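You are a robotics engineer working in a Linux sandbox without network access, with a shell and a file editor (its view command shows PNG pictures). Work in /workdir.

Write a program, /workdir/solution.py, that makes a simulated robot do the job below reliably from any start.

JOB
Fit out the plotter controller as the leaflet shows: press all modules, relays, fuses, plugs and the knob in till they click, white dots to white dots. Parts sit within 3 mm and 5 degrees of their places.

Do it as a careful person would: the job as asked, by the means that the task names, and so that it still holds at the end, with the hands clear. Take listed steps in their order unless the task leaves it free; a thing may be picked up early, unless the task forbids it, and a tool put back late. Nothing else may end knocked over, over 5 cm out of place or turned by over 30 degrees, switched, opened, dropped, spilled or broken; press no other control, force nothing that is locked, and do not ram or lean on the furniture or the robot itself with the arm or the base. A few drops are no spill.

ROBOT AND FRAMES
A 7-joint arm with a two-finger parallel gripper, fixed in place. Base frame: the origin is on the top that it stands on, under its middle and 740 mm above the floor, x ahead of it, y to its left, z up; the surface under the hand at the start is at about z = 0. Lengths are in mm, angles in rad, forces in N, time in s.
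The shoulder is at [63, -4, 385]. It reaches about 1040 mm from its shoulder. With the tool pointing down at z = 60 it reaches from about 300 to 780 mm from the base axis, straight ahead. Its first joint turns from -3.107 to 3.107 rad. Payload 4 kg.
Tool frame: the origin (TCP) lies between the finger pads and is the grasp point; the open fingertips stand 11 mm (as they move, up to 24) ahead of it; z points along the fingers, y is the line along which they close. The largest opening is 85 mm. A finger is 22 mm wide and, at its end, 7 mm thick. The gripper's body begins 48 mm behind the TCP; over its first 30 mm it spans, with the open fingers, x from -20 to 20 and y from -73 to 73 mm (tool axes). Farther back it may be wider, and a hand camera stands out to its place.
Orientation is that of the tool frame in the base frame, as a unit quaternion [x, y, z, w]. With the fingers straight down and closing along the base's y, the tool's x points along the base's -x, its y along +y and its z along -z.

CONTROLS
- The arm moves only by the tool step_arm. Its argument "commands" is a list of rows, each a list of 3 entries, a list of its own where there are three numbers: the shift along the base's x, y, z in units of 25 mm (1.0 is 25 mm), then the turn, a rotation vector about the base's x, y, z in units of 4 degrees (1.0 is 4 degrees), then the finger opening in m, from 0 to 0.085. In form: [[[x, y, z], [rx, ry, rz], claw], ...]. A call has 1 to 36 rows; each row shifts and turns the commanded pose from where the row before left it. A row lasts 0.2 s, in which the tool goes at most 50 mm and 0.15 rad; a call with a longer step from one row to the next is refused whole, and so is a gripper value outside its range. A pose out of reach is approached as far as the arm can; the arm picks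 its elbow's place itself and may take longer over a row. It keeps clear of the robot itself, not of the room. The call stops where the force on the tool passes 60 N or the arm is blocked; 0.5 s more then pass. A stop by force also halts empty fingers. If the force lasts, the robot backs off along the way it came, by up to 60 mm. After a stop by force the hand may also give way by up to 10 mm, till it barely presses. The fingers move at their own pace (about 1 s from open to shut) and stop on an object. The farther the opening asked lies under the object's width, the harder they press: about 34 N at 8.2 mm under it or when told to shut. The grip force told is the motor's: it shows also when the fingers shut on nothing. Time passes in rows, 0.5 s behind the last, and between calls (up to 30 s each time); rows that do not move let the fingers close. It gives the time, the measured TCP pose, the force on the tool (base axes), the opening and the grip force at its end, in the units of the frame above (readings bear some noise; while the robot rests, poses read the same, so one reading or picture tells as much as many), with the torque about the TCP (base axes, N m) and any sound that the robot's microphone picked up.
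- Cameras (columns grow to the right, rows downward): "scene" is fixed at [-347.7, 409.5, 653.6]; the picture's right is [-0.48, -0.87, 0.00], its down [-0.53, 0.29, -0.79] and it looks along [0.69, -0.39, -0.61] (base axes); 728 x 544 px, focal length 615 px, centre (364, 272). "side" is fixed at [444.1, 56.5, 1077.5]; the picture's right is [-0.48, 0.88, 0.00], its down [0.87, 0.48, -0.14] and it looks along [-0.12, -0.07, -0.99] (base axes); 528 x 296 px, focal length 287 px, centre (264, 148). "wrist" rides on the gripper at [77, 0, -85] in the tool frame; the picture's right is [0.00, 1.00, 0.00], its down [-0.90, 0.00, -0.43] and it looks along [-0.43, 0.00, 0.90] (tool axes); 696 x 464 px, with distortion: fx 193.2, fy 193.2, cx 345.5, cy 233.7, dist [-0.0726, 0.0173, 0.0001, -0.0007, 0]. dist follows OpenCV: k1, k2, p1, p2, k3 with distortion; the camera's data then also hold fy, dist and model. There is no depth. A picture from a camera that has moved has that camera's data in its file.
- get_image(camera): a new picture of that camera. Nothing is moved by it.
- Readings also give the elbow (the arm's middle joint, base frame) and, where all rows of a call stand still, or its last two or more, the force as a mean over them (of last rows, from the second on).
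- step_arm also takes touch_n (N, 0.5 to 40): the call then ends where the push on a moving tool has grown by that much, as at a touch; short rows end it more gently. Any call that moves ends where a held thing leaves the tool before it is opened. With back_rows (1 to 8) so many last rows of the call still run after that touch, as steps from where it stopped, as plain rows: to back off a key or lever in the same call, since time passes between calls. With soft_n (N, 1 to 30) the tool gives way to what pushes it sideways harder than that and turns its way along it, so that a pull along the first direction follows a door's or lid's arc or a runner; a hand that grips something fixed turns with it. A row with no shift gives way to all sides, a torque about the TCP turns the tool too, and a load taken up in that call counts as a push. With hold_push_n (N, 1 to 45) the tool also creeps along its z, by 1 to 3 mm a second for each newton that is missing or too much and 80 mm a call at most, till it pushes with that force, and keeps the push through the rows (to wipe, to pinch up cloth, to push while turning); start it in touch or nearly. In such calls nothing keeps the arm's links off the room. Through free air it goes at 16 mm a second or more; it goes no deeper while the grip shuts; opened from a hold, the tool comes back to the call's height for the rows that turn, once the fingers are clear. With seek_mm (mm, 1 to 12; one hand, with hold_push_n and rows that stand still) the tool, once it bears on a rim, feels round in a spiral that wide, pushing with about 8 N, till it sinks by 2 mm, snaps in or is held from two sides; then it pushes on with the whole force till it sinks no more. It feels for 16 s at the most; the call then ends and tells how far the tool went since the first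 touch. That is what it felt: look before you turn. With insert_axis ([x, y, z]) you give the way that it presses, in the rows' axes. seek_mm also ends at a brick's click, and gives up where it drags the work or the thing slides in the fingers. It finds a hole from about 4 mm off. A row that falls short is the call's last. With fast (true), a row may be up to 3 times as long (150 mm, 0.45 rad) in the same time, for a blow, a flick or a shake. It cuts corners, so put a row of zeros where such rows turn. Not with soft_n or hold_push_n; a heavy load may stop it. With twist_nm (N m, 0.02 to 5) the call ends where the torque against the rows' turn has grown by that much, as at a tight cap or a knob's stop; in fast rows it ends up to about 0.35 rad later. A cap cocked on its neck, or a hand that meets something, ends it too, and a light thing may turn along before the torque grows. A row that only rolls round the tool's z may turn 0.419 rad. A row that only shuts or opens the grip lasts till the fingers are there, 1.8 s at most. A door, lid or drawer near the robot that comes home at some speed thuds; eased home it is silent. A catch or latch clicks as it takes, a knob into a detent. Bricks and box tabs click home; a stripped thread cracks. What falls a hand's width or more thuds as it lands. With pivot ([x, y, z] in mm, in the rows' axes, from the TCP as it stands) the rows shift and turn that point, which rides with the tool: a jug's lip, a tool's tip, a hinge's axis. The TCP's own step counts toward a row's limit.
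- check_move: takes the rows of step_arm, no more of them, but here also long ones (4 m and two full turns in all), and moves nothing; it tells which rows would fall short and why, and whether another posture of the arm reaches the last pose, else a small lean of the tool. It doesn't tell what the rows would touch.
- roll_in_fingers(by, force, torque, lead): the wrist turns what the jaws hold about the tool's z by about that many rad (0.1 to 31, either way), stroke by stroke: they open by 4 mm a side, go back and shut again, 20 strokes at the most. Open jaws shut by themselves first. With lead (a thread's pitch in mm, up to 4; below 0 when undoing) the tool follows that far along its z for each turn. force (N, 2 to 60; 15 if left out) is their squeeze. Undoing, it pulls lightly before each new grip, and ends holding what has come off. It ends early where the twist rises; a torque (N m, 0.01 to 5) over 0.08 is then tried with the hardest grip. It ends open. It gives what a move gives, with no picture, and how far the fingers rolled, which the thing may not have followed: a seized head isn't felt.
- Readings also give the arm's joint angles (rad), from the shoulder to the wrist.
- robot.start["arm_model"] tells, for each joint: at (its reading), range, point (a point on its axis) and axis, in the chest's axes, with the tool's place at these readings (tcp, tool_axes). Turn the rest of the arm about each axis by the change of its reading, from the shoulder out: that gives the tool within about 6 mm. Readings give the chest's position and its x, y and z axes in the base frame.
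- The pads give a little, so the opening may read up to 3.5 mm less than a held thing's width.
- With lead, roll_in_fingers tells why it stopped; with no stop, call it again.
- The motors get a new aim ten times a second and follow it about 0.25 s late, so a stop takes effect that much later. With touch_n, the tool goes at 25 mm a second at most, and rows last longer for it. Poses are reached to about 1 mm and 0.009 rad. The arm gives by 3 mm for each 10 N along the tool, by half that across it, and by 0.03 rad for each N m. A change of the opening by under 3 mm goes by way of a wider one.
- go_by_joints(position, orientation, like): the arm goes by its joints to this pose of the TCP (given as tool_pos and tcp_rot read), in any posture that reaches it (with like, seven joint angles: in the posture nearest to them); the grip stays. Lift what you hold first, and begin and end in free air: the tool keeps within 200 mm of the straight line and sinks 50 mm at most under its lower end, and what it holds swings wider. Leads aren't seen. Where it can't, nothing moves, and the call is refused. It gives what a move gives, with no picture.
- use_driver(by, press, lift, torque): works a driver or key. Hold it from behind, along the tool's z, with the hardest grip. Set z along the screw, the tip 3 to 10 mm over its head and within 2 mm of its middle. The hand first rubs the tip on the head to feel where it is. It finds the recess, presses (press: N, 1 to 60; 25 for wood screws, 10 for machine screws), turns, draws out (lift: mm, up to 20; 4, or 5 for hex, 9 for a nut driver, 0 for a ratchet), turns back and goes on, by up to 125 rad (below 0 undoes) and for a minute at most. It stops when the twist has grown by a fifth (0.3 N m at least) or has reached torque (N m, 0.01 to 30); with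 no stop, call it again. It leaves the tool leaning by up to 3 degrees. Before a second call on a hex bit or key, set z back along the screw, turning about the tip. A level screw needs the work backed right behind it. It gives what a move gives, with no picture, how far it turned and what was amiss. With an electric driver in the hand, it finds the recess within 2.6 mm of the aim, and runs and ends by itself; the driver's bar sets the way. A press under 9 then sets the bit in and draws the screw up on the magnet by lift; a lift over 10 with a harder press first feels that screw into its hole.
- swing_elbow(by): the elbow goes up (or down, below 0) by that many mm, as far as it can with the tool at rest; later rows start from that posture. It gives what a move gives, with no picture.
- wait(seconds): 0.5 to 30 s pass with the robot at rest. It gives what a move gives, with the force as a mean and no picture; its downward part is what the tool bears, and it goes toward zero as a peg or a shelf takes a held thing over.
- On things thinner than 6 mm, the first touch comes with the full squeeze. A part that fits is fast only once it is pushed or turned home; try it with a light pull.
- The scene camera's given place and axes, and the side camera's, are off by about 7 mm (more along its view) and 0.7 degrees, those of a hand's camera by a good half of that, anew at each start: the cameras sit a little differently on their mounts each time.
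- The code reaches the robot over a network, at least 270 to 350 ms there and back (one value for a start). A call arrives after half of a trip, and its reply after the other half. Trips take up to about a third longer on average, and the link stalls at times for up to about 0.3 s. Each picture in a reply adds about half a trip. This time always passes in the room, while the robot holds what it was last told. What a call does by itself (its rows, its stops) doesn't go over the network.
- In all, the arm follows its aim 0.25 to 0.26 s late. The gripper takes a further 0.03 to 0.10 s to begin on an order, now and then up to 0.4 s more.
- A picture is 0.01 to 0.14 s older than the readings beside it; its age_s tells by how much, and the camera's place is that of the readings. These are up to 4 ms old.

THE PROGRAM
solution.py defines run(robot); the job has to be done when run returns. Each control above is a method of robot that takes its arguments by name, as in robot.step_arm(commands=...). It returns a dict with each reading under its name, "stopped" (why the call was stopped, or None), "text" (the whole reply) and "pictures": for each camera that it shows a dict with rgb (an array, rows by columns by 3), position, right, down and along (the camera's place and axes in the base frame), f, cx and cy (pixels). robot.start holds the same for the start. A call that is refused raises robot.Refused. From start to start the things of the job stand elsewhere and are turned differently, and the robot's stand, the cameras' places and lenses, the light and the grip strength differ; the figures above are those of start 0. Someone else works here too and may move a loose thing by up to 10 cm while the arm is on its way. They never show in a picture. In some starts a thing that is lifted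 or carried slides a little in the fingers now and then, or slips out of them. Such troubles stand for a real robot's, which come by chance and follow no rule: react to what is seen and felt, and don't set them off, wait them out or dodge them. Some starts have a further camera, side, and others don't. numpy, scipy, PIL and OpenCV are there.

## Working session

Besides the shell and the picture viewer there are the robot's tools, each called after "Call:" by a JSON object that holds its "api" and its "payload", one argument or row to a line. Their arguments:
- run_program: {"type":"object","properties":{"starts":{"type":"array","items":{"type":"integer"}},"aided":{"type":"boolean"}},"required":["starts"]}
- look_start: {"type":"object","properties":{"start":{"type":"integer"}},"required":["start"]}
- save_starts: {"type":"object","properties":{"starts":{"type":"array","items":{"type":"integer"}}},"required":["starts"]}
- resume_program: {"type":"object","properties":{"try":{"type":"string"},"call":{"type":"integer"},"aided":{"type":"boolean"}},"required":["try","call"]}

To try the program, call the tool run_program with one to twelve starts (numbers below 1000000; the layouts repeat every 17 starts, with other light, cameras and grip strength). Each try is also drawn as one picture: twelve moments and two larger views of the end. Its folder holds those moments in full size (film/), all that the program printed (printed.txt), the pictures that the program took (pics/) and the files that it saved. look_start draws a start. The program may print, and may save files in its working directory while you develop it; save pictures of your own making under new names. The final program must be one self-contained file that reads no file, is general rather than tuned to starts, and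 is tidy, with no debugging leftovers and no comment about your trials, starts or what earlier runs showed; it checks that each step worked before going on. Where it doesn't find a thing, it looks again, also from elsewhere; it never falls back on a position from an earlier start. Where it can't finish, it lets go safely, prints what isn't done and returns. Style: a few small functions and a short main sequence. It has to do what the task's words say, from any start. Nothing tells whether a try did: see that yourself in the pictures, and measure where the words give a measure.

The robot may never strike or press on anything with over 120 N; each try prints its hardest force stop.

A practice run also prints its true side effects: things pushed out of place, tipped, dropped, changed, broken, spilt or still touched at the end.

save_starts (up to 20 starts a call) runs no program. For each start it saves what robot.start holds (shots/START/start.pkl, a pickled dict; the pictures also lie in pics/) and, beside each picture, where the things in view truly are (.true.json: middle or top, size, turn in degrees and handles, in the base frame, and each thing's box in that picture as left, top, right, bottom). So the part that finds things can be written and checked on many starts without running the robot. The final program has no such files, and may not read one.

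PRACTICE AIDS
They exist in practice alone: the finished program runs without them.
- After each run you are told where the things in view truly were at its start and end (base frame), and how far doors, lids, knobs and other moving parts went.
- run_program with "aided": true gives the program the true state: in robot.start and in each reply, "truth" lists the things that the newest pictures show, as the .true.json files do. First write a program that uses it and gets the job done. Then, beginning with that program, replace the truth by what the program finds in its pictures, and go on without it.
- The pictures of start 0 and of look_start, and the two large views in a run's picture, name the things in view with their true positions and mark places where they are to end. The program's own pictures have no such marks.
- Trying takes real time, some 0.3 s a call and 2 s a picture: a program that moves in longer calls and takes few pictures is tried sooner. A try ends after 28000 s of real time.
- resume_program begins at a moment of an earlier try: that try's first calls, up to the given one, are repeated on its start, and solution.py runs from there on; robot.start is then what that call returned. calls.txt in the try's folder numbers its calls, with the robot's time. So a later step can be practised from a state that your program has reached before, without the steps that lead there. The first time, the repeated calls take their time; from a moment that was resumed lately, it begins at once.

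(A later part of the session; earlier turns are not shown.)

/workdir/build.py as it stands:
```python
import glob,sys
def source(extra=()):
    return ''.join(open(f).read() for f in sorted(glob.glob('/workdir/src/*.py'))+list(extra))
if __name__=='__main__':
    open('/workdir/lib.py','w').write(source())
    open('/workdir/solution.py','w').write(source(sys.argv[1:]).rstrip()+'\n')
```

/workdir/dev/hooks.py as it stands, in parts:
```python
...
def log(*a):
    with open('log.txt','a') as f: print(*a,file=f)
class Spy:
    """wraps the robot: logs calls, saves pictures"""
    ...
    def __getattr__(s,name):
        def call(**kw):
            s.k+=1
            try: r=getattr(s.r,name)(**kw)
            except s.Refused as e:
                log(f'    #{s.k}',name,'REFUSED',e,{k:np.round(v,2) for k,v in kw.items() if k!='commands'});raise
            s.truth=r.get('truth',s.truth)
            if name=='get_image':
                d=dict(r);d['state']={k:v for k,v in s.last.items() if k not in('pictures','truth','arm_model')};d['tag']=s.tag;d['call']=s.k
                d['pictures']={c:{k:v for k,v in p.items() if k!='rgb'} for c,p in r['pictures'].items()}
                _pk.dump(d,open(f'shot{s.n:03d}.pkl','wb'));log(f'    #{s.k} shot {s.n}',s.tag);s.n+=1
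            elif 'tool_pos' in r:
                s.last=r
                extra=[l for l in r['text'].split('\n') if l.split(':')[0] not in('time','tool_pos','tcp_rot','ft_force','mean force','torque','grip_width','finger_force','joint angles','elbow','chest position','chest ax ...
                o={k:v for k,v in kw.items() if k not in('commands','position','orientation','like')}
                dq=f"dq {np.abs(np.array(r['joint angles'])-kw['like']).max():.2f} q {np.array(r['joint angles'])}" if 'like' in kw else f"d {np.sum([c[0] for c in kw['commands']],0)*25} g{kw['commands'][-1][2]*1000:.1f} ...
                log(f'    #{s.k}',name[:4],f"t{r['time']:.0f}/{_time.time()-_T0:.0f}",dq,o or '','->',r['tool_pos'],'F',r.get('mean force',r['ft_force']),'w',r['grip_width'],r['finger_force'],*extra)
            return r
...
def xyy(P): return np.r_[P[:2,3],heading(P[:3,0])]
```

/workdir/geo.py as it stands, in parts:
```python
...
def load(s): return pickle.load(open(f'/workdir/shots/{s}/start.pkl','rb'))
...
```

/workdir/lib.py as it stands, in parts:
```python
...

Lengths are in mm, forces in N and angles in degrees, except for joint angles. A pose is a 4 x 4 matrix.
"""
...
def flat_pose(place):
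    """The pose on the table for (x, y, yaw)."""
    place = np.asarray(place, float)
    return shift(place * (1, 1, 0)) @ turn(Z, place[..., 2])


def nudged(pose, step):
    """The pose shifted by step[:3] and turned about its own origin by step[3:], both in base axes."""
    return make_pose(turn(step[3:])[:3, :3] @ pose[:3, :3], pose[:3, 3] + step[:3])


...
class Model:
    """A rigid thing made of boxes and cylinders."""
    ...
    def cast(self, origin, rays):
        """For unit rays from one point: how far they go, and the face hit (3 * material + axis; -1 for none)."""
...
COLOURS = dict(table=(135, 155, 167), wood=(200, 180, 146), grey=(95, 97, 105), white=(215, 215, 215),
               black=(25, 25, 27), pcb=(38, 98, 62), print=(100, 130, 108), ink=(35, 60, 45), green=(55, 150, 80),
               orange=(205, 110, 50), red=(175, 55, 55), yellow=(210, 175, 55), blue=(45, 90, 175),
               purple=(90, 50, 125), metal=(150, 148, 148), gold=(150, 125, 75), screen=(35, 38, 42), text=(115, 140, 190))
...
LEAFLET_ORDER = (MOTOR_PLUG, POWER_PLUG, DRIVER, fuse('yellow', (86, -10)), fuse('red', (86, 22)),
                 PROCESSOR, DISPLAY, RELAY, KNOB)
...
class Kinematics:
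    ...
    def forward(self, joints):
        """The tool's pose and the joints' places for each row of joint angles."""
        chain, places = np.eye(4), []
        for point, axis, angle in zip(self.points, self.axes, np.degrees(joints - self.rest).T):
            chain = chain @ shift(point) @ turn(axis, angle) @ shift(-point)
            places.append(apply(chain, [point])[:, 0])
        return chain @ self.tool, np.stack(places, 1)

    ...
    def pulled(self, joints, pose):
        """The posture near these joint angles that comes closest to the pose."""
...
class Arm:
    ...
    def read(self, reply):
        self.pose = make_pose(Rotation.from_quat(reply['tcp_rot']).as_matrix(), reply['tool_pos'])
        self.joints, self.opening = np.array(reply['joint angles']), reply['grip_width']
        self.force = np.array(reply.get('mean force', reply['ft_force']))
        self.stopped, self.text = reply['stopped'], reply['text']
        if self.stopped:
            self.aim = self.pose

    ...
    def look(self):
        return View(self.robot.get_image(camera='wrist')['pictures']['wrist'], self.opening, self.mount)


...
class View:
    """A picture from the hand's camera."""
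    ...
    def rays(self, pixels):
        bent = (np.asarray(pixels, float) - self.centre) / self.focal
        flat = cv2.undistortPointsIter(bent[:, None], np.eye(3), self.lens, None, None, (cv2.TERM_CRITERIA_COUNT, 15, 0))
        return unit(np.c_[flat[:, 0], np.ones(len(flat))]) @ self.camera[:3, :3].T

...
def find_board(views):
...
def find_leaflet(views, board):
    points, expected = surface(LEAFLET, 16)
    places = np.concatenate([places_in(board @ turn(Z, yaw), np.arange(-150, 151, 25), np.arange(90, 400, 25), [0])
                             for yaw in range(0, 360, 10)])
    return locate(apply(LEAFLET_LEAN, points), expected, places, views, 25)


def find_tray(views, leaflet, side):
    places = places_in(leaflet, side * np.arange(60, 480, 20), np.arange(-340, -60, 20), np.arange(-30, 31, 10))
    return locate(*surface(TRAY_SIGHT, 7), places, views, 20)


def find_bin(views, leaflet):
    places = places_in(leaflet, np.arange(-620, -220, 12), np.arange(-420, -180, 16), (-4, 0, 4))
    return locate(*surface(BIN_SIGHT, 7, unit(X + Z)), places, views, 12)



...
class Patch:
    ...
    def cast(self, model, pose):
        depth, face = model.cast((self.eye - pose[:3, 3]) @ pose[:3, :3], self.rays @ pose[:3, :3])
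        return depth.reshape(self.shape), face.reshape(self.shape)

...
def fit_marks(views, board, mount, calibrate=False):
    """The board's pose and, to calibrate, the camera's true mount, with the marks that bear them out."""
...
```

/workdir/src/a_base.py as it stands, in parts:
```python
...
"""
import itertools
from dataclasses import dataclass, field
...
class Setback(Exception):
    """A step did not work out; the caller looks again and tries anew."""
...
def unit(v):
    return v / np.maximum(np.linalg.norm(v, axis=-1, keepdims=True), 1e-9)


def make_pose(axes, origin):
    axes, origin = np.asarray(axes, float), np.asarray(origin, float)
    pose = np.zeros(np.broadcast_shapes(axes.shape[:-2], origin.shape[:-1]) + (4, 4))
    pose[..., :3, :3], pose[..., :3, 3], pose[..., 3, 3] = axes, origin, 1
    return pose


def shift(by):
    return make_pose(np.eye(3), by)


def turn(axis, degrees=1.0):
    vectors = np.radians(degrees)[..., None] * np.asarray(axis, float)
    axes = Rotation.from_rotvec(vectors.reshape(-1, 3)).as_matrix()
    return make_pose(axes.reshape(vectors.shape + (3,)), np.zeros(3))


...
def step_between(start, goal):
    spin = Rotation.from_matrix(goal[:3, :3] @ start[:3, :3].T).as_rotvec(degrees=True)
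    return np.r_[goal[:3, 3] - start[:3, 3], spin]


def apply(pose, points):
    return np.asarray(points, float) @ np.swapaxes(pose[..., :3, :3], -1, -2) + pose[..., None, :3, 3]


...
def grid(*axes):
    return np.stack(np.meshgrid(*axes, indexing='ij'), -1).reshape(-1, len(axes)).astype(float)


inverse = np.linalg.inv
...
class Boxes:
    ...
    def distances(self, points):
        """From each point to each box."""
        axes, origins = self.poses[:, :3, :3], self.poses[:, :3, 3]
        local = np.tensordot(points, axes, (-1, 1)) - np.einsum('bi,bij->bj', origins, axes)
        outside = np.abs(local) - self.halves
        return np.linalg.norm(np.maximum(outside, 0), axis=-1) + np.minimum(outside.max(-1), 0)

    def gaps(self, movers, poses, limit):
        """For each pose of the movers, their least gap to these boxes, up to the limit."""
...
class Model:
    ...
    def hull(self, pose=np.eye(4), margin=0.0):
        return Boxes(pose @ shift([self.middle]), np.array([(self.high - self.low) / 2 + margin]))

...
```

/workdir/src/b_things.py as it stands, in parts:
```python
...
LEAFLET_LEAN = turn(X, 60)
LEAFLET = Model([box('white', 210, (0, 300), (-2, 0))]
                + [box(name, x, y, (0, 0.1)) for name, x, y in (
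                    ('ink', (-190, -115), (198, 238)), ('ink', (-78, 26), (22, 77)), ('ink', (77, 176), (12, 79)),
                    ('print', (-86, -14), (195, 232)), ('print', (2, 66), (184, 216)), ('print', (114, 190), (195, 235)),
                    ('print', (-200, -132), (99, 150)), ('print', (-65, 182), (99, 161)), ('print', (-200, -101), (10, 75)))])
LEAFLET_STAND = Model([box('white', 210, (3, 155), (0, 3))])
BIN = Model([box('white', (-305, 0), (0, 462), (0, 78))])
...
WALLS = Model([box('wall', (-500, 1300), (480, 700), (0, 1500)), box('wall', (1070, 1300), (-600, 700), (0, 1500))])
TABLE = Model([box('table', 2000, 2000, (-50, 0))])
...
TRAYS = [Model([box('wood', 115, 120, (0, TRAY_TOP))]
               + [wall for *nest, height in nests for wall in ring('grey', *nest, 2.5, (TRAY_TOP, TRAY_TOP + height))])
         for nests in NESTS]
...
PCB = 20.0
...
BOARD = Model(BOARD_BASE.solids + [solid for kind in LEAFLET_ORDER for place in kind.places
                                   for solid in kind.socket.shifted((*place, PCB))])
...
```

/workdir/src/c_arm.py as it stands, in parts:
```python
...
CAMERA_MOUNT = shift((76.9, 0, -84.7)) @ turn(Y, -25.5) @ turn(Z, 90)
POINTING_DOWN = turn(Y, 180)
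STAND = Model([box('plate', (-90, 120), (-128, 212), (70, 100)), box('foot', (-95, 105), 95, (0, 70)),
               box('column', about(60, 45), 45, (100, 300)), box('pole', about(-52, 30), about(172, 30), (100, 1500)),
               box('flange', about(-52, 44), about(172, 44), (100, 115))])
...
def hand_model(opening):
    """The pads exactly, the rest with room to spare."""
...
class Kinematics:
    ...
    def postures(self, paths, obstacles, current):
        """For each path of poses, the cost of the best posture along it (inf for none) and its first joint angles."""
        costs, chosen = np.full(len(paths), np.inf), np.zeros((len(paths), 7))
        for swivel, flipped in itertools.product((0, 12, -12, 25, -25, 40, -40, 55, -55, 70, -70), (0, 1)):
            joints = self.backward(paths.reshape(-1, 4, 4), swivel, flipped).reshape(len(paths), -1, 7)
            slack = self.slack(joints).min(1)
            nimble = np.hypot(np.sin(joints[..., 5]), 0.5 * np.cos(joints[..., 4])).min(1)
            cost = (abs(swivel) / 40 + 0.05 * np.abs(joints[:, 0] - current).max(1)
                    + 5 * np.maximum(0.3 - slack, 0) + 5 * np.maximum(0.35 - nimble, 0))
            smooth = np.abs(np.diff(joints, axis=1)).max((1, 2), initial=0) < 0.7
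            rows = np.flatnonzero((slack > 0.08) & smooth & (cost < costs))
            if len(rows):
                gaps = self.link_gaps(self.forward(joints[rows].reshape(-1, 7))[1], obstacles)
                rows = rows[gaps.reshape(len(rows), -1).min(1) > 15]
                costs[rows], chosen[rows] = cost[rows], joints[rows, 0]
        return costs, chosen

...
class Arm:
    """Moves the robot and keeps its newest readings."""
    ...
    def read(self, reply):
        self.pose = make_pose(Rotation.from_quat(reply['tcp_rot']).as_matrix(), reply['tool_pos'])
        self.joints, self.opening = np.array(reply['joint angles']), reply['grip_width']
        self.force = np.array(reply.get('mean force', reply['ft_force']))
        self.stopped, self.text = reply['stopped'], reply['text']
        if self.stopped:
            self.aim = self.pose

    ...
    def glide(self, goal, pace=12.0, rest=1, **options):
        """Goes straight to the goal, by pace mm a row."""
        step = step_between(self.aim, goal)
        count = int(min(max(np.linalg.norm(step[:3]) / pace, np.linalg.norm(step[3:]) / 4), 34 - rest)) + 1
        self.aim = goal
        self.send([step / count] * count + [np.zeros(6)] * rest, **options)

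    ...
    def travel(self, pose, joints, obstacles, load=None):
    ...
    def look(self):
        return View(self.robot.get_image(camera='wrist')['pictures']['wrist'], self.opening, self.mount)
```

```bash
cd /workdir && cat > src/g_bench.py <<'EOF'


# ---------------------------------------------------------------- the bench and what is on it

class Bench:
    """What is known about the workplace, and the ways to look at it."""

    def __init__(self, arm):
        self.arm, self.loose, self.fitted = arm, [], []
        self.furniture, self.board, self.trays = STAND.boxes() + TABLE.boxes(), None, []
        self.unseen = TABLE.boxes(shift(290 * Z))

    def obstacles(self, without=None):
        boxes = self.furniture + self.unseen
        if self.board is not None:
            boxes += BOARD.boxes(self.board)
        for model, pose in zip(TRAYS, self.trays):
            boxes += model.boxes(pose)
        for part in self.loose + self.fitted:
            if part is not without:
                boxes += part.kind.model.hull(part.pose, part.doubt)
        return boxes

    def look_at(self, target, distance, slant, earlier=()):
        """A view of the target from about that far and that slant, and from another side than the earlier views."""
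        arm, obstacles = self.arm, self.obstacles()
        yaw, tilt, bearing, zenith, stretch = grid(range(0, 360, 20), (-35, -20, 0, 20), (-90, -40, 0, 40, 90, 180),
                                                   (10, 25, 40, 55), (1, 1.25, 1.6, 2.1, 3)).T
        toward = (turn(Z, yaw + bearing) @ turn(Y, -zenith))[:, :3, 2]
        axes = (turn(Z, yaw) @ turn(Y, tilt) @ POINTING_DOWN)[:, :3, :3]
        eyes = target + distance * stretch[:, None] * toward
        poses = make_pose(axes, eyes - axes @ arm.mount[:3, 3])
        right, down, along = np.einsum('ni,nij->jn', -toward, axes @ arm.mount[:3, :3])
        costs = 4 * np.log(stretch) + np.abs(zenith - slant) / 25 + np.abs(bearing) / 200
        for view in earlier:
            costs += 4 * np.exp(-(np.linalg.norm(toward - unit(view.camera[:3, 3] - target), axis=1) * 45 / slant) ** 2)
        rows = np.flatnonzero((np.abs(right) < 0.7 * along) & (down > -0.75 * along) & (down < 0.02 * along))
        for some in np.array_split(rows[np.argsort(costs[rows])], 25):
            sight = target + np.linspace(0.3, 1, 15)[:, None, None] * (eyes[some] - target)
            clear = obstacles.gaps(hand_model(arm.opening).boxes(), poses[some], 15) >= 15
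            some = some[clear & (obstacles.distances(sight).min((0, 2)) > 8)]
            strains, postures = arm.kinematics.postures(poses[some, None], obstacles, arm.joints)
            total = costs[some] + strains + 0.5 * np.abs(postures - arm.joints).max(1)
            for best in np.argsort(total)[:min(2, np.isfinite(total).sum())]:
                with contextlib.suppress(Setback):
                    arm.travel(poses[some[best]], postures[best], obstacles)
                    return arm.look()
        raise Setback('no place to look from')

    def find_furniture(self):
        self.arm.glide(shift((360 - self.arm.pose[2, 3]) * Z) @ self.arm.pose, pace=30)
        views = [self.arm.look(), self.look_at(430 * X, 450, 10)]
        board, _ = find_board(views)
        views.append(self.look_at(board[:3, 3], 450, 10, views[1:]))
        board, _ = find_board(views)
        leaflet, _ = find_leaflet(views, board)
        views += [self.look_at(board[:3, 3] + side * leaflet[:3, 0], 450, 10) for side in (-280, 280)]
        leaflet, _ = find_leaflet(views, board)
        self.board, self.trays = board, [find_tray(views, leaflet, side)[0] for side in (-1, 1)]
        laundry, _ = find_bin(views, leaflet)
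        self.frame = leaflet @ shift(apply(inverse(leaflet), [laundry[:3, 3]])[0] * X)
        self.furniture += (LEAFLET.hull(leaflet @ LEAFLET_LEAN, 8) + LEAFLET_STAND.boxes(leaflet) + BIN.hull(laundry, 5)
                           + WALLS.boxes(make_pose(leaflet[:3, :3], laundry[:3, 3])))
        self.unseen = TABLE.boxes(shift(30 * Z))
        self.dev = leaflet, laundry
        return views
EOF
python3 - <<'EOF'
s=open('src/a_base.py').read()
s=s.replace("import itertools","import contextlib\nimport itertools")
open('src/a_base.py','w').write(s)
s=open('src/c_arm.py').read()
s=s.replace("""        for swivel, flipped in itertools.product((0, 12, -12, 25, -25, 40, -40, 55, -55, 70, -70), (0, 1)):
""","""        if not len(paths):
            return costs, chosen
        for swivel, flipped in itertools.product((0, 12, -12, 25, -25, 40, -40, 55, -55, 70, -70), (0, 1)):
""")
open('src/c_arm.py','w').write(s)
EOF
cat > dev/e3.py <<'EOF'
@dataclass
class Part:
    kind: Kind
    pose: np.ndarray
    doubt: float = 0
def run(robot):
    robot=Spy(robot);arm=Arm(robot);bench=Bench(arm)
    robot.tag='room';V=bench.find_furniture()
    _pk.dump((bench.board,bench.trays,bench.frame,bench.dev),open('room.pkl','wb'))
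    robot.tag='board';W=[]
    for p in ((-70,40),(70,40),(70,-40),(-70,-40),(0,0)):
        W.append(bench.look_at(apply(bench.board,[(*p,PCB)])[0],140,30,W))
    bench.board,arm.mount,k=fit_marks(W,bench.board,arm.mount,True);log('cal',xyy(bench.board),step_between(CAMERA_MOUNT,arm.mount),len(k))
    robot.tag='survey';T={}
    for u,v in ((130,-60),(130,-340),(370,-340),(370,-60),(610,-60),(610,-340),(850,-340),(850,-60)):
        try: bench.look_at(apply(bench.frame,[(u,v,0)])[0],250,15)
        except Setback as e: log(e)
    truth=[t for t in robot.start['truth'] if max(t['size'])<60]
    seen=set()
    for n,t in enumerate(truth):
        if t['name'] in seen and t['tilt']==0 and 200<np.hypot(t['centre'][0]-60,t['centre'][1])<750: continue
        seen.add(t['name']);robot.tag=f'part {n} {t["name"]}';W=[]
        try:
            for i in range(3): W.append(bench.look_at(np.array(t['centre']),100,35,W))
        except Setback as e: log(e)
    _pk.dump(truth,open('truth.pkl','wb'))
EOF
python3 build.py dev/hooks.py dev/e3.py
```

```text
(no output)
```

Call:
{"api": "run_program", "payload": {
  "starts": [0,1,2,5,7,8,11,12,13],
  "aided": true
}}

```text
start 0: the program crashed; ended at 2 s after 2 calls; force stops 0; side effects: none; picture: runs/010_start0/film.png
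truly, at the start (base frame, mm): controller main board middle [378.0, 95.0, 21.0], turned -45.0 degrees; purple driver module middle [285.0, 339.0, 11.0], turned -96.0 degrees; purple driver module middle [327.0, 254.0, 20.0], turned 57.0 degrees; purple driver module middle [309.0, -55.0, 11.0], turned -1.0 degrees; purple driver module middle [403.0, 233.0, 11.0], turned 6.0 degrees; green motor plug middle [254.0, -12.0, 11.0], turned -122.0 degrees; green motor plug middle [470.0, -83.0, 20.0], turned 125.0 degrees; green motor plug middle [444.0, -25.0, 6.0], turned -118.0 degrees; green motor plug middle [426.0, -147.0, 20.0], turned -123.0 degrees; orange power plug middle [423.0, -203.0, 8.0], turned -145.0 degrees; red blade fuse middle [562.0, -2.0, 13.0], turned 57.0 degrees; yellow blade fuse middle [585.0, -83.0, 12.0], turned 17.0 degrees; blue relay middle [689.0, 39.0, 11.0], turned 132.0 degrees; blue relay middle [684.0, -179.0, 11.0], turned 168.0 degrees; red processor module middle [207.0, 154.0, 18.0], turned 77.0 degrees; grey display module middle [54.0, 307.0, 13.0], turned 3.0 degrees
truly, at the end (base frame, mm): controller main board middle [378.0, 95.0, 21.0], turned -45.0 degrees; purple driver module middle [285.0, 339.0, 11.0], turned -96.0 degrees; purple driver module middle [327.0, 254.0, 20.0], turned 57.0 degrees; purple driver module middle [309.0, -55.0, 11.0], turned -1.0 degrees; purple driver module middle [403.0, 233.0, 11.0], turned 6.0 degrees; green motor plug middle [254.0, -12.0, 11.0], turned -122.0 degrees; green motor plug middle [470.0, -83.0, 20.0], turned 125.0 degrees; green motor plug middle [444.0, -25.0, 6.0], turned -118.0 degrees; green motor plug middle [426.0, -147.0, 20.0], turned -123.0 degrees; orange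 power plug middle [423.0, -203.0, 8.0], turned -145.0 degrees; red blade fuse middle [562.0, -2.0, 13.0], turned 57.0 degrees; yellow blade fuse middle [585.0, -83.0, 12.0], turned 17.0 degrees; blue relay middle [689.0, 39.0, 11.0], turned 132.0 degrees; blue relay middle [684.0, -179.0, 11.0], turned 168.0 degrees; red processor module middle [207.0, 154.0, 18.0], turned 77.0 degrees; grey display module middle [54.0, 307.0, 13.0], turned 3.0 degrees
Traceback (most recent call last):
  File "solution.py", line 820, in run
    robot.tag='room';V=bench.find_furniture()
                       ~~~~~~~~~~~~~~~~~~~~^^
  File "solution.py", line 767, in find_furniture
    views = [self.arm.look(), self.look_at(430 * X, 450, 10)]
                              ~~~~~~~~~~~~^^^^^^^^^^^^^^^^^^
  File "solution.py", line 763, in look_at
    raise Setback('no place to look from')
<run_path>.Setback: no place to look from

start 1: the program crashed; ended at 2 s after 2 calls; force stops 0; side effects: none; picture: runs/010_start1/film.png
truly, at the start (base frame, mm): controller main board middle [350.0, -335.0, 21.0], turned 180.0 degrees; purple driver module middle [586.0, -218.0, 20.0], turned 180.0 degrees; purple driver module middle [247.0, -458.0, 11.0], turned -79.0 degrees; purple driver module middle [617.0, -388.0, 20.0], turned -140.0 degrees; purple driver module middle [573.0, -161.0, 11.0], turned 31.0 degrees; green motor plug middle [-106.0, -328.0, 11.0], turned 117.0 degrees; green motor plug middle [80.0, -406.0, 20.0], turned -37.0 degrees; green motor plug middle [202.0, -351.0, 6.0], turned 73.0 degrees; green motor plug middle [77.0, -586.0, 11.0], turned 119.0 degrees; orange power plug middle [508.0, -293.0, 20.0], turned 105.0 degrees; red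 blade fuse middle [350.0, -169.0, 3.0], turned -44.0 degrees; yellow blade fuse middle [293.0, -231.0, 3.0], turned 34.0 degrees; blue relay middle [-5.0, -270.0, 20.0], turned 113.0 degrees; blue relay middle [245.0, -191.0, 11.0], turned 32.0 degrees; red processor module middle [662.0, -430.0, 18.0], turned -150.0 degrees; grey display module middle [611.0, -262.0, 17.0], turned 12.0 degrees
truly, at the end (base frame, mm): controller main board middle [350.0, -335.0, 21.0], turned 180.0 degrees; purple driver module middle [586.0, -218.0, 20.0], turned 180.0 degrees; purple driver module middle [247.0, -458.0, 11.0], turned -79.0 degrees; purple driver module middle [617.0, -388.0, 20.0], turned -140.0 degrees; purple driver module middle [573.0, -161.0, 11.0], turned 31.0 degrees; green motor plug middle [-106.0, -328.0, 11.0], turned 117.0 degrees; green motor plug middle [80.0, -406.0, 20.0], turned -37.0 degrees; green motor plug middle [202.0, -351.0, 6.0], turned 73.0 degrees; green motor plug middle [77.0, -586.0, 11.0], turned 119.0 degrees; orange power plug middle [508.0, -293.0, 20.0], turned 105.0 degrees; red blade fuse middle [350.0, -169.0, 3.0], turned -44.0 degrees; yellow blade fuse middle [293.0, -231.0, 3.0], turned 34.0 degrees; blue relay middle [-5.0, -270.0, 20.0], turned 113.0 degrees; blue relay middle [245.0, -191.0, 11.0], turned 32.0 degrees; red processor module middle [662.0, -430.0, 18.0], turned -150.0 degrees; grey display module middle [611.0, -262.0, 17.0], turned 12.0 degrees
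Traceback (most recent call last):
  File "solution.py", line 820, in run
    robot.tag='room';V=bench.find_furniture()
                       ~~~~~~~~~~~~~~~~~~~~^^
  File "solution.py", line 767, in find_furniture
    views = [self.arm.look(), self.look_at(430 * X, 450, 10)]
                              ~~~~~~~~~~~~^^^^^^^^^^^^^^^^^^
  File "solution.py", line 763, in look_at
    raise Setback('no place to look from')
<run_path>.Setback: no place to look from

start 2: the program crashed; ended at 2 s after 2 calls; force stops 0; side effects: none; picture: runs/010_start2/film.png
truly, at the start (base frame, mm): controller main board middle [335.0, 400.0, 21.0], turned -90.0 degrees; purple driver module middle [414.0, 676.0, 20.0], turned 31.0 degrees; purple driver module middle [158.0, 479.0, 11.0], turned 178.0 degrees; purple driver module middle [222.0, 549.0, 20.0], turned -74.0 degrees; purple driver module middle [171.0, 688.0, 11.0], turned -138.0 degrees; green motor plug middle [147.0, 398.0, 11.0], turned -104.0 degrees; green motor plug middle [216.0, 407.0, 11.0], turned -32.0 degrees; green motor plug middle [498.0, 27.0, 11.0], turned 166.0 degrees; green motor plug middle [330.0, 195.0, 20.0], turned -153.0 degrees; orange power plug middle [268.0, 116.0, 20.0], turned -133.0 degrees; red blade fuse middle [381.0, 264.0, 6.0], turned -153.0 degrees; yellow blade fuse middle [355.0, 76.0, 12.0], turned 178.0 degrees; blue relay middle [159.0, 240.0, 8.0], turned -87.0 degrees; blue relay middle [362.0, 12.0, 11.0], turned -124.0 degrees; red processor module middle [246.0, 716.0, 18.0], turned 116.0 degrees; grey display module middle [181.0, 552.0, 12.0], turned -98.0 degrees
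truly, at the end (base frame, mm): controller main board middle [335.0, 400.0, 21.0], turned -90.0 degrees; purple driver module middle [414.0, 676.0, 20.0], turned 31.0 degrees; purple driver module middle [158.0, 479.0, 11.0], turned 178.0 degrees; purple driver module middle [222.0, 549.0, 20.0], turned -74.0 degrees; purple driver module middle [171.0, 688.0, 11.0], turned -138.0 degrees; green motor plug middle [147.0, 398.0, 11.0], turned -104.0 degrees; green motor plug middle [216.0, 407.0, 11.0], turned -32.0 degrees; green motor plug middle [498.0, 27.0, 11.0], turned 166.0 degrees; green motor plug middle [330.0, 195.0, 20.0], turned -153.0 degrees; orange power plug middle [268.0, 116.0, 20.0], turned -133.0 degrees; red blade fuse middle [381.0, 264.0, 6.0], turned -153.0 degrees; yellow blade fuse middle [355.0, 76.0, 12.0], turned 178.0 degrees; blue relay middle [159.0, 240.0, 8.0], turned -87.0 degrees; blue relay middle [362.0, 12.0, 11.0], turned -124.0 degrees; red processor module middle [246.0, 716.0, 18.0], turned 116.0 degrees; grey display module middle [181.0, 552.0, 12.0], turned -98.0 degrees
Traceback (most recent call last):
  File "solution.py", line 820, in run
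    robot.tag='room';V=bench.find_furniture()
                       ~~~~~~~~~~~~~~~~~~~~^^
  File "solution.py", line 767, in find_furniture
    views = [self.arm.look(), self.look_at(430 * X, 450, 10)]
                              ~~~~~~~~~~~~^^^^^^^^^^^^^^^^^^
  File "solution.py", line 763, in look_at
    raise Setback('no place to look from')
<run_path>.Setback: no place to look from

start 5: the program crashed; ended at 2 s after 2 calls; force stops 0; side effects: none; picture: runs/010_start5/film.png
truly, at the start (base frame, mm): controller main board middle [391.0, -94.0, 21.0], turned -136.0 degrees; purple driver module middle [324.0, 140.0, 11.0], turned 151.0 degrees; purple driver module middle [613.0, -35.0, 11.0], turned -69.0 degrees; purple driver module middle [480.0, 206.0, 20.0], turned -114.0 degrees; purple driver module middle [397.0, 134.0, 20.0], turned 170.0 degrees; green motor plug middle [212.0, -274.0, 20.0], turned -173.0 degrees; green motor plug middle [54.0, -296.0, 20.0], turned 64.0 degrees; green motor plug middle [267.0, -150.0, 6.0], turned 129.0 degrees; green motor plug middle [234.0, -476.0, 11.0], turned 140.0 degrees; orange power plug middle [220.0, -400.0, 11.0], turned 61.0 degrees; red blade fuse middle [192.0, -305.0, 12.0], turned -118.0 degrees; yellow blade fuse middle [187.0, -93.0, 3.0], turned 41.0 degrees; blue relay middle [78.0, -365.0, 10.0], turned -176.0 degrees; blue relay middle [261.0, -68.0, 11.0], turned -159.0 degrees; red processor module middle [692.0, -73.0, 9.0], turned 68.0 degrees; grey display module middle [658.0, 143.0, 17.0], turned 35.0 degrees
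truly, at the end (base frame, mm): controller main board middle [391.0, -94.0, 21.0], turned -136.0 degrees; purple driver module middle [324.0, 140.0, 11.0], turned 151.0 degrees; purple driver module middle [613.0, -35.0, 11.0], turned -69.0 degrees; purple driver module middle [480.0, 206.0, 20.0], turned -114.0 degrees; purple driver module middle [397.0, 134.0, 20.0], turned 170.0 degrees; green motor plug middle [212.0, -274.0, 20.0], turned -173.0 degrees; green motor plug middle [54.0, -296.0, 20.0], turned 64.0 degrees; green motor plug middle [267.0, -150.0, 6.0], turned 129.0 degrees; green motor plug middle [234.0, -476.0, 11.0], turned 140.0 degrees; orange power plug middle [220.0, -400.0, 11.0], turned 61.0 degrees; red blade fuse middle [192.0, -305.0, 12.0], turned -118.0 degrees; yellow blade fuse middle [187.0, -93.0, 3.0], turned 41.0 degrees; blue relay middle [78.0, -365.0, 10.0], turned -176.0 degrees; blue relay middle [261.0, -68.0, 11.0], turned -159.0 degrees; red processor module middle [692.0, -73.0, 9.0], turned 68.0 degrees; grey display module middle [658.0, 143.0, 17.0], turned 35.0 degrees
Traceback (most recent call last):
  File "solution.py", line 820, in run
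    robot.tag='room';V=bench.find_furniture()
                       ~~~~~~~~~~~~~~~~~~~~^^
  File "solution.py", line 767, in find_furniture
    views = [self.arm.look(), self.look_at(430 * X, 450, 10)]
                              ~~~~~~~~~~~~^^^^^^^^^^^^^^^^^^
  File "solution.py", line 763, in look_at
    raise Setback('no place to look from')
<run_path>.Setback: no place to look from

start 7: the program crashed; ended at 2 s after 2 calls; force stops 0; side effects: none; picture: runs/010_start7/film.png
truly, at the start (base frame, mm): controller main board middle [370.0, 200.0, 21.0], turned -94.0 degrees; purple driver module middle [228.0, 575.0, 20.0], turned 148.0 degrees; purple driver module middle [333.0, 534.0, 20.0], turned 6.0 degrees; purple driver module middle [178.0, 303.0, 11.0], turned -42.0 degrees; purple driver module middle [155.0, 215.0, 11.0], turned 102.0 degrees; green motor plug middle [572.0, -85.0, 11.0], turned -148.0 degrees; green motor plug middle [524.0, -203.0, 11.0], turned -71.0 degrees; green motor plug middle [346.0, -139.0, 20.0], turned -25.0 degrees; green motor plug middle [261.0, -57.0, 20.0], turned 145.0 degrees; orange power plug middle [423.0, -51.0, 20.0], turned -150.0 degrees; red blade fuse middle [230.0, -129.0, 12.0], turned 73.0 degrees; yellow blade fuse middle [357.0, -230.0, 3.0], turned 26.0 degrees; blue relay middle [270.0, -251.0, 11.0], turned -150.0 degrees; blue relay middle [345.0, -91.0, 20.0], turned 157.0 degrees; red processor module middle [169.0, 359.0, 14.0], turned -167.0 degrees; grey display module middle [418.0, 509.0, 17.0], turned -27.0 degrees
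truly, at the end (base frame, mm): controller main board middle [370.0, 200.0, 21.0], turned -94.0 degrees; purple driver module middle [228.0, 575.0, 20.0], turned 148.0 degrees; purple driver module middle [333.0, 534.0, 20.0], turned 6.0 degrees; purple driver module middle [178.0, 303.0, 11.0], turned -42.0 degrees; purple driver module middle [155.0, 215.0, 11.0], turned 102.0 degrees; green motor plug middle [572.0, -85.0, 11.0], turned -148.0 degrees; green motor plug middle [524.0, -203.0, 11.0], turned -71.0 degrees; green motor plug middle [346.0, -139.0, 20.0], turned -25.0 degrees; green motor plug middle [261.0, -57.0, 20.0], turned 145.0 degrees; orange power plug middle [423.0, -51.0, 20.0], turned -150.0 degrees; red blade fuse middle [230.0, -129.0, 12.0], turned 73.0 degrees; yellow blade fuse middle [357.0, -230.0, 3.0], turned 26.0 degrees; blue relay middle [270.0, -251.0, 11.0], turned -150.0 degrees; blue relay middle [345.0, -91.0, 20.0], turned 157.0 degrees; red processor module middle [169.0, 359.0, 14.0], turned -167.0 degrees; grey display module middle [418.0, 509.0, 17.0], turned -27.0 degrees
Traceback (most recent call last):
  File "solution.py", line 820, in run
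    robot.tag='room';V=bench.find_furniture()
                       ~~~~~~~~~~~~~~~~~~~~^^
  File "solution.py", line 767, in find_furniture
    views = [self.arm.look(), self.look_at(430 * X, 450, 10)]
                              ~~~~~~~~~~~~^^^^^^^^^^^^^^^^^^
  File "solution.py", line 763, in look_at
    raise Setback('no place to look from')
<run_path>.Setback: no place to look from

start 8: the program crashed; ended at 2 s after 2 calls; force stops 0; side effects: none; picture: runs/010_start8/film.png
truly, at the start (base frame, mm): controller main board middle [295.0, 333.0, 21.0], turned -1.0 degrees; purple driver module middle [39.0, 319.0, 20.0], turned 166.0 degrees; purple driver module middle [13.0, 476.0, 8.0], turned 5.0 degrees; purple driver module middle [53.0, 419.0, 20.0], turned 12.0 degrees; purple driver module middle [-90.0, 273.0, 11.0], turned -162.0 degrees; green motor plug middle [456.0, 233.0, 20.0], turned -35.0 degrees; green motor plug middle [641.0, 316.0, 20.0], turned 171.0 degrees; green motor plug middle [667.0, 468.0, 11.0], turned -64.0 degrees; green motor plug middle [739.0, 284.0, 11.0], turned 110.0 degrees; orange power plug middle [573.0, 240.0, 20.0], turned -80.0 degrees; red blade fuse middle [614.0, 213.0, 12.0], turned -164.0 degrees; yellow blade fuse middle [414.0, 129.0, 3.0], turned 146.0 degrees; blue relay middle [519.0, 319.0, 20.0], turned -47.0 degrees; blue relay middle [444.0, 185.0, 11.0], turned 67.0 degrees; red processor module middle [201.0, 444.0, 9.0], turned 3.0 degrees; grey display module middle [308.0, 185.0, 8.0], turned -116.0 degrees
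truly, at the end (base frame, mm): controller main board middle [295.0, 333.0, 21.0], turned -1.0 degrees; purple driver module middle [39.0, 319.0, 20.0], turned 166.0 degrees; purple driver module middle [13.0, 476.0, 8.0], turned 5.0 degrees; purple driver module middle [53.0, 419.0, 20.0], turned 12.0 degrees; purple driver module middle [-90.0, 273.0, 11.0], turned -162.0 degrees; green motor plug middle [456.0, 233.0, 20.0], turned -35.0 degrees; green motor plug middle [641.0, 316.0, 20.0], turned 171.0 degrees; green motor plug middle [667.0, 468.0, 11.0], turned -64.0 degrees; green motor plug middle [739.0, 284.0, 11.0], turned 110.0 degrees; orange power plug middle [573.0, 240.0, 20.0], turned -80.0 degrees; red blade fuse middle [614.0, 213.0, 12.0], turned -164.0 degrees; yellow blade fuse middle [414.0, 129.0, 3.0], turned 146.0 degrees; blue relay middle [519.0, 319.0, 20.0], turned -47.0 degrees; blue relay middle [444.0, 185.0, 11.0], turned 67.0 degrees; red processor module middle [201.0, 444.0, 9.0], turned 3.0 degrees; grey display module middle [308.0, 185.0, 8.0], turned -116.0 degrees
Traceback (most recent call last):
  File "solution.py", line 820, in run
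    robot.tag='room';V=bench.find_furniture()
                       ~~~~~~~~~~~~~~~~~~~~^^
  File "solution.py", line 767, in find_furniture
    views = [self.arm.look(), self.look_at(430 * X, 450, 10)]
                              ~~~~~~~~~~~~^^^^^^^^^^^^^^^^^^
  File "solution.py", line 763, in look_at
    raise Setback('no place to look from')
<run_path>.Setback: no place to look from

start 11: the program crashed; ended at 2 s after 2 calls; force stops 0; side effects: none; picture: runs/010_start11/film.png
truly, at the start (base frame, mm): controller main board middle [330.0, 211.0, 21.0], turned 6.0 degrees; purple driver module middle [403.0, 517.0, 20.0], turned 77.0 degrees; purple driver module middle [298.0, 462.0, 20.0], turned 130.0 degrees; purple driver module middle [476.0, 354.0, 11.0], turned 159.0 degrees; purple driver module middle [237.0, 494.0, 20.0], turned -108.0 degrees; green motor plug middle [354.0, -204.0, 6.0], turned -94.0 degrees; green motor plug middle [246.0, -171.0, 20.0], turned -111.0 degrees; green motor plug middle [171.0, -4.0, 11.0], turned 83.0 degrees; green motor plug middle [271.0, -107.0, 20.0], turned -164.0 degrees; orange power plug middle [331.0, -88.0, 20.0], turned 165.0 degrees; red blade fuse middle [412.0, -195.0, 3.0], turned 168.0 degrees; yellow blade fuse middle [206.0, -237.0, 3.0], turned -177.0 degrees; blue relay middle [138.0, 261.0, 11.0], turned 3.0 degrees; blue relay middle [283.0, -192.0, 10.0], turned -9.0 degrees; red processor module middle [20.0, 442.0, 9.0], turned 119.0 degrees; grey display module middle [334.0, 402.0, 17.0], turned 151.0 degrees
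truly, at the end (base frame, mm): controller main board middle [330.0, 211.0, 21.0], turned 6.0 degrees; purple driver module middle [403.0, 517.0, 20.0], turned 77.0 degrees; purple driver module middle [298.0, 462.0, 20.0], turned 130.0 degrees; purple driver module middle [476.0, 354.0, 11.0], turned 159.0 degrees; purple driver module middle [237.0, 494.0, 20.0], turned -108.0 degrees; green motor plug middle [354.0, -204.0, 6.0], turned -94.0 degrees; green motor plug middle [246.0, -171.0, 20.0], turned -111.0 degrees; green motor plug middle [171.0, -4.0, 11.0], turned 83.0 degrees; green motor plug middle [271.0, -107.0, 20.0], turned -164.0 degrees; orange power plug middle [331.0, -88.0, 20.0], turned 165.0 degrees; red blade fuse middle [412.0, -195.0, 3.0], turned 168.0 degrees; yellow blade fuse middle [206.0, -237.0, 3.0], turned -177.0 degrees; blue relay middle [138.0, 261.0, 11.0], turned 3.0 degrees; blue relay middle [283.0, -192.0, 10.0], turned -9.0 degrees; red processor module middle [20.0, 442.0, 9.0], turned 119.0 degrees; grey display module middle [334.0, 402.0, 17.0], turned 151.0 degrees
Traceback (most recent call last):
  File "solution.py", line 820, in run
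    robot.tag='room';V=bench.find_furniture()
                       ~~~~~~~~~~~~~~~~~~~~^^
  File "solution.py", line 767, in find_furniture
    views = [self.arm.look(), self.look_at(430 * X, 450, 10)]
                              ~~~~~~~~~~~~^^^^^^^^^^^^^^^^^^
  File "solution.py", line 763, in look_at
    raise Setback('no place to look from')
<run_path>.Setback: no place to look from

start 12: the program crashed; ended at 2 s after 2 calls; force stops 0; side effects: none; picture: runs/010_start12/film.png
truly, at the start (base frame, mm): controller main board middle [458.0, -228.0, 21.0], turned -101.0 degrees; purple driver module middle [852.0, -233.0, 8.0], turned -98.0 degrees; purple driver module middle [769.0, -292.0, 20.0], turned 83.0 degrees; purple driver module middle [609.0, -368.0, 20.0], turned 174.0 degrees; purple driver module middle [568.0, -393.0, 11.0], turned -88.0 degrees; green motor plug middle [327.0, -291.0, 11.0], turned 15.0 degrees; green motor plug middle [62.0, -259.0, 11.0], turned -57.0 degrees; green motor plug middle [101.0, -217.0, 20.0], turned -106.0 degrees; green motor plug middle [197.0, -410.0, 11.0], turned 3.0 degrees; orange power plug middle [383.0, -396.0, 11.0], turned -103.0 degrees; red blade fuse middle [321.0, -236.0, 3.0], turned 175.0 degrees; yellow blade fuse middle [176.0, -480.0, 3.0], turned 128.0 degrees; blue relay middle [273.0, -410.0, 10.0], turned 163.0 degrees; blue relay middle [247.0, -389.0, 11.0], turned -87.0 degrees; red processor module middle [734.0, -480.0, 9.0], turned -174.0 degrees; grey display module middle [718.0, -171.0, 17.0], turned 124.0 degrees
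truly, at the end (base frame, mm): controller main board middle [458.0, -228.0, 21.0], turned -101.0 degrees; purple driver module middle [852.0, -233.0, 8.0], turned -98.0 degrees; purple driver module middle [769.0, -292.0, 20.0], turned 83.0 degrees; purple driver module middle [609.0, -368.0, 20.0], turned 174.0 degrees; purple driver module middle [568.0, -393.0, 11.0], turned -88.0 degrees; green motor plug middle [327.0, -291.0, 11.0], turned 15.0 degrees; green motor plug middle [62.0, -259.0, 11.0], turned -57.0 degrees; green motor plug middle [101.0, -217.0, 20.0], turned -106.0 degrees; green motor plug middle [197.0, -410.0, 11.0], turned 3.0 degrees; orange power plug middle [383.0, -396.0, 11.0], turned -103.0 degrees; red blade fuse middle [321.0, -236.0, 3.0], turned 175.0 degrees; yellow blade fuse middle [176.0, -480.0, 3.0], turned 128.0 degrees; blue relay middle [273.0, -410.0, 10.0], turned 163.0 degrees; blue relay middle [247.0, -389.0, 11.0], turned -87.0 degrees; red processor module middle [734.0, -480.0, 9.0], turned -174.0 degrees; grey display module middle [718.0, -171.0, 17.0], turned 124.0 degrees
Traceback (most recent call last):
  File "solution.py", line 820, in run
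    robot.tag='room';V=bench.find_furniture()
                       ~~~~~~~~~~~~~~~~~~~~^^
  File "solution.py", line 767, in find_furniture
    views = [self.arm.look(), self.look_at(430 * X, 450, 10)]
                              ~~~~~~~~~~~~^^^^^^^^^^^^^^^^^^
  File "solution.py", line 763, in look_at
    raise Setback('no place to look from')
<run_path>.Setback: no place to look from

start 13: the program crashed; ended at 2 s after 2 calls; force stops 0; side effects: none; picture: runs/010_start13/film.png
truly, at the start (base frame, mm): controller main board middle [348.0, 458.0, 21.0], turned -89.0 degrees; purple driver module middle [91.0, 600.0, 11.0], turned -137.0 degrees; purple driver module middle [546.0, 758.0, 11.0], turned 133.0 degrees; purple driver module middle [170.0, 780.0, 11.0], turned -83.0 degrees; purple driver module middle [348.0, 625.0, 20.0], turned -152.0 degrees; green motor plug middle [360.0, 44.0, 11.0], turned 117.0 degrees; green motor plug middle [511.0, 142.0, 11.0], turned 15.0 degrees; green motor plug middle [218.0, 316.0, 11.0], turned -27.0 degrees; green motor plug middle [219.0, 192.0, 20.0], turned 75.0 degrees; red blade fuse middle [338.0, 281.0, 12.0], turned 18.0 degrees; yellow blade fuse middle [249.0, 246.0, 13.0], turned 76.0 degrees; blue relay middle [230.0, 536.0, 11.0], turned -20.0 degrees; blue relay middle [169.0, 524.0, 11.0], turned 90.0 degrees; red processor module middle [229.0, 623.0, 18.0], turned 62.0 degrees; grey display module middle [296.0, 637.0, 17.0], turned 26.0 degrees; black menu knob middle [201.0, 702.0, 17.0], turned -49.0 degrees
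truly, at the end (base frame, mm): controller main board middle [348.0, 458.0, 21.0], turned -89.0 degrees; purple driver module middle [91.0, 600.0, 11.0], turned -137.0 degrees; purple driver module middle [546.0, 758.0, 11.0], turned 133.0 degrees; purple driver module middle [170.0, 780.0, 11.0], turned -83.0 degrees; purple driver module middle [348.0, 625.0, 20.0], turned -152.0 degrees; green motor plug middle [360.0, 44.0, 11.0], turned 117.0 degrees; green motor plug middle [511.0, 142.0, 11.0], turned 15.0 degrees; green motor plug middle [218.0, 316.0, 11.0], turned -27.0 degrees; green motor plug middle [219.0, 192.0, 20.0], turned 75.0 degrees; red blade fuse middle [338.0, 281.0, 12.0], turned 18.0 degrees; yellow blade fuse middle [249.0, 246.0, 13.0], turned 76.0 degrees; blue relay middle [230.0, 536.0, 11.0], turned -20.0 degrees; blue relay middle [169.0, 524.0, 11.0], turned 90.0 degrees; red processor module middle [229.0, 623.0, 18.0], turned 62.0 degrees; grey display module middle [296.0, 637.0, 17.0], turned 26.0 degrees; black menu knob middle [201.0, 702.0, 17.0], turned -49.0 degrees
Traceback (most recent call last):
  File "solution.py", line 820, in run
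    robot.tag='room';V=bench.find_furniture()
                       ~~~~~~~~~~~~~~~~~~~~^^
  File "solution.py", line 767, in find_furniture
    views = [self.arm.look(), self.look_at(430 * X, 450, 10)]
                              ~~~~~~~~~~~~^^^^^^^^^^^^^^^^^^
  File "solution.py", line 763, in look_at
    raise Setback('no place to look from')
<run_path>.Setback: no place to look from
```

```bash
cd /workdir && python3 - <<'EOF'
s=open('src/g_bench.py').read()
s=s.replace("boxes = self.furniture + self.unseen","boxes = self.furniture")
s=s.replace("arm, obstacles = self.arm, self.obstacles()","arm, solid = self.arm, self.obstacles()\n        obstacles = solid + self.unseen").replace("(obstacles.distances(sight)","(solid.distances(sight)")
open('src/g_bench.py','w').write(s)
EOF
cat > mock.py <<'EOF'
"""offline stand-in for the robot: kinematics + flat-shaded render. usage: python3 mock.py START"""
import sys,os,pickle,runpy,json,time
import numpy as np
from scipy.spatial.transform import Rotation
import lib as L
from lib import *
NAMES={'green motor plug':0,'orange power plug':1,'purple driver module':2,'yellow blade fuse':3,'red blade fuse':4,'red processor module':5,'grey display module':6,'blue relay':7,'black menu knob':8}
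def truth_of(s):
    T={}
    for c in ['scene','wrist','side']:
        try: d=json.load(open(f'/workdir/shots/{s%17}/pics/000_{c}.true.json'))
        except FileNotFoundError: continue
        for t in d['things']: T[(t['name'],tuple(t['centre']))]=t
    return list(T.values())
class Mock:
    class Refused(Exception): pass
    def __init__(s,n):
        s.start=pickle.load(open(f'/workdir/shots/{n}/start.pkl','rb'));s.truth=s.start['truth']=truth_of(n);s.K=Kinematics(s.start)
        s.q=np.array(s.start['joint angles']);s.P=s.K.forward(s.q[None])[0][0];s.w=85.;s.t=0;s.pic=s.start['pictures']['wrist']
        s.mount=nudged(CAMERA_MOUNT,np.random.default_rng(n).normal(size=6)*(3,3,3,.3,.3,.3));s.held=None;s.f=np.zeros(3)
        f=f'/workdir/tmp/world{n}.pkl'
        if os.path.exists(f): s.B,s.T,s.L,s.N,parts=pickle.load(open(f,'rb'));s.parts=[[LEAFLET_ORDER[k],p] for k,p in parts]
        else:
            b=[t for t in s.truth if 'board' in t['name']][0];s.B=flat_pose([*b['centre'][:2],b['yaw']]);s.L=s.B@shift(160*Y);s.T=[s.B@shift((x,-30,0)) for x in(-265,265)];s.N=s.B@shift((-440,-150,0))
            s.parts=[[k,shift(t['centre'])@turn(Z,t['yaw'])@turn(X,t['tilt'])@shift(-k.model.middle)] for t in s.truth if t['name'] in NAMES for k in [LEAFLET_ORDER[NAMES[t['name']]]]]
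        v=View(s.pic,85,CAMERA_MOUNT);s.rays=v.rays(grid(range(696),range(464)))@v.camera[:3,:3]
    def reply(s,stopped=None,text=''):
        return {'stopped':stopped,'text':text,'time':s.t,'tool_pos':s.P[:3,3].round(1).tolist(),'tcp_rot':Rotation.from_matrix(s.P[:3,:3]).as_quat().round(3).tolist(),'ft_force':s.f.round(1).tolist(),'torque':[0,0,0],'grip_width':round(s.w,1),'finger_force':34. if s.held else 0.,'joint angles':s.q.round(3).tolist(),'pictures':{}}
    def moved(s):
        if s.held: s.held[0][1]=s.P@s.held[1]
    def go_by_joints(s,position,orientation,like):
        s.t+=1+3*np.abs(s.q-like).max();s.q=np.array(like);s.P=make_pose(Rotation.from_quat(orientation).as_matrix(),position);s.moved();return s.reply()
    def wait(s,seconds): s.t+=seconds;return s.reply()
    def fingers(s,w): s.w=w
    def contact(s,**o): return None
    def step_arm(s,commands,**o):
        assert 1<=len(commands)<=36;s.t+=.8
        for d,r,w in commands:
            assert np.linalg.norm(d)<=2 and np.linalg.norm(r)*4<=8.6 and 0<=w<=.085
            s.P=nudged(s.P,np.r_[25*np.array(d),4*np.array(r)]);s.t+=.2;s.moved();s.fingers(1000*w)
            why=s.contact(**o)
            if why: break
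        s.q=s.K.pulled(s.q,s.P);e=step_between(s.K.forward(s.q[None])[0][0],s.P)
        if abs(e).max()>1: print('MOCK: out of reach',e)
        return s.reply(why)
    def get_image(s,camera):
        C=s.P@s.mount;rays=s.rays@C[:3,:3].T;D=np.full(len(rays),np.inf);im=np.full((len(rays),3),180.)
        hand=Model([('black',a,b) for n,a,b in hand_model(s.w).solids if n in('pad','knuckle')])
        for m,P in [(TABLE,np.eye(4)),(BOARD,s.B),*zip(TRAYS,s.T),(LEAFLET,s.L@LEAFLET_LEAN),(BIN,s.N),(STAND,np.eye(4)),(hand,s.P)]+[(k.model,p) for k,p in s.parts]:
            c=apply(P,[m.middle])[0]-C[:3,3];d2=c@c-m.radius**2;i=np.flatnonzero(rays@c>(d2**.5 if d2>0 else -1e9))
            d,f=m.cast((C[:3,3]-P[:3,3])@P[:3,:3],rays[i]@P[:3,:3]);k=d<D[i];D[i[k]]=d[k]
            im[i[k]]=np.array([COLOURS.get(n,(40,40,42)) for n in m.materials])[f[k]//3]*(.68+.32*abs(np.array([.3,.1,.95])@P[:3,:3]))[f[k]%3,None]
        im=cv2.GaussianBlur(im.reshape(696,464,3).transpose(1,0,2),(0,0),.75)+np.random.normal(size=(464,696,3))*1.5;N=s.P@CAMERA_MOUNT;s.t+=.5
        return {'pictures':{'wrist':dict(s.pic,rgb=np.uint8(im.clip(0,255)),position=N[:3,3],right=N[:3,0],down=N[:3,1],along=N[:3,2])}}
if __name__=='__main__':
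    try: from mock2 import Mock
    except ImportError: pass
    for n in map(int,sys.argv[1:]):
        d=f'/workdir/tmp/mock{n}';os.makedirs(d,exist_ok=True);os.chdir(d);os.system('rm -f *.pkl log.txt');m=Mock(n);t=time.time()
        runpy.run_path('/workdir/solution.py')['run'](m);print(n,'robot time',round(m.t),'cpu',round(time.time()-t),getattr(m,'report',str)())
EOF
python3 build.py dev/hooks.py dev/e3.py; export OMP_NUM_THREADS=1 OPENBLAS_NUM_THREADS=1; python3 mock.py 0 & python3 mock.py 11; wait; grep -v '^    #' tmp/mock0/log.txt tmp/mock11/log.txt; tail -1 tmp/mock0/log.txt
```

```text
0 robot time 253 cpu 37 
11 robot time 308 cpu 49 
tmp/mock0/log.txt:cal [378.01  94.94 -44.93] [ 0.64 -0.67  2.11 -0.01 -0.27  0.05] 19
tmp/mock11/log.txt:cal [330.   210.95   5.97] [ 0.19  4.14  3.79 -0.11 -0.11 -0.2 ] 20
tmp/mock11/log.txt:no place to look from
    #119 shot 44 part 14 grey display module
```

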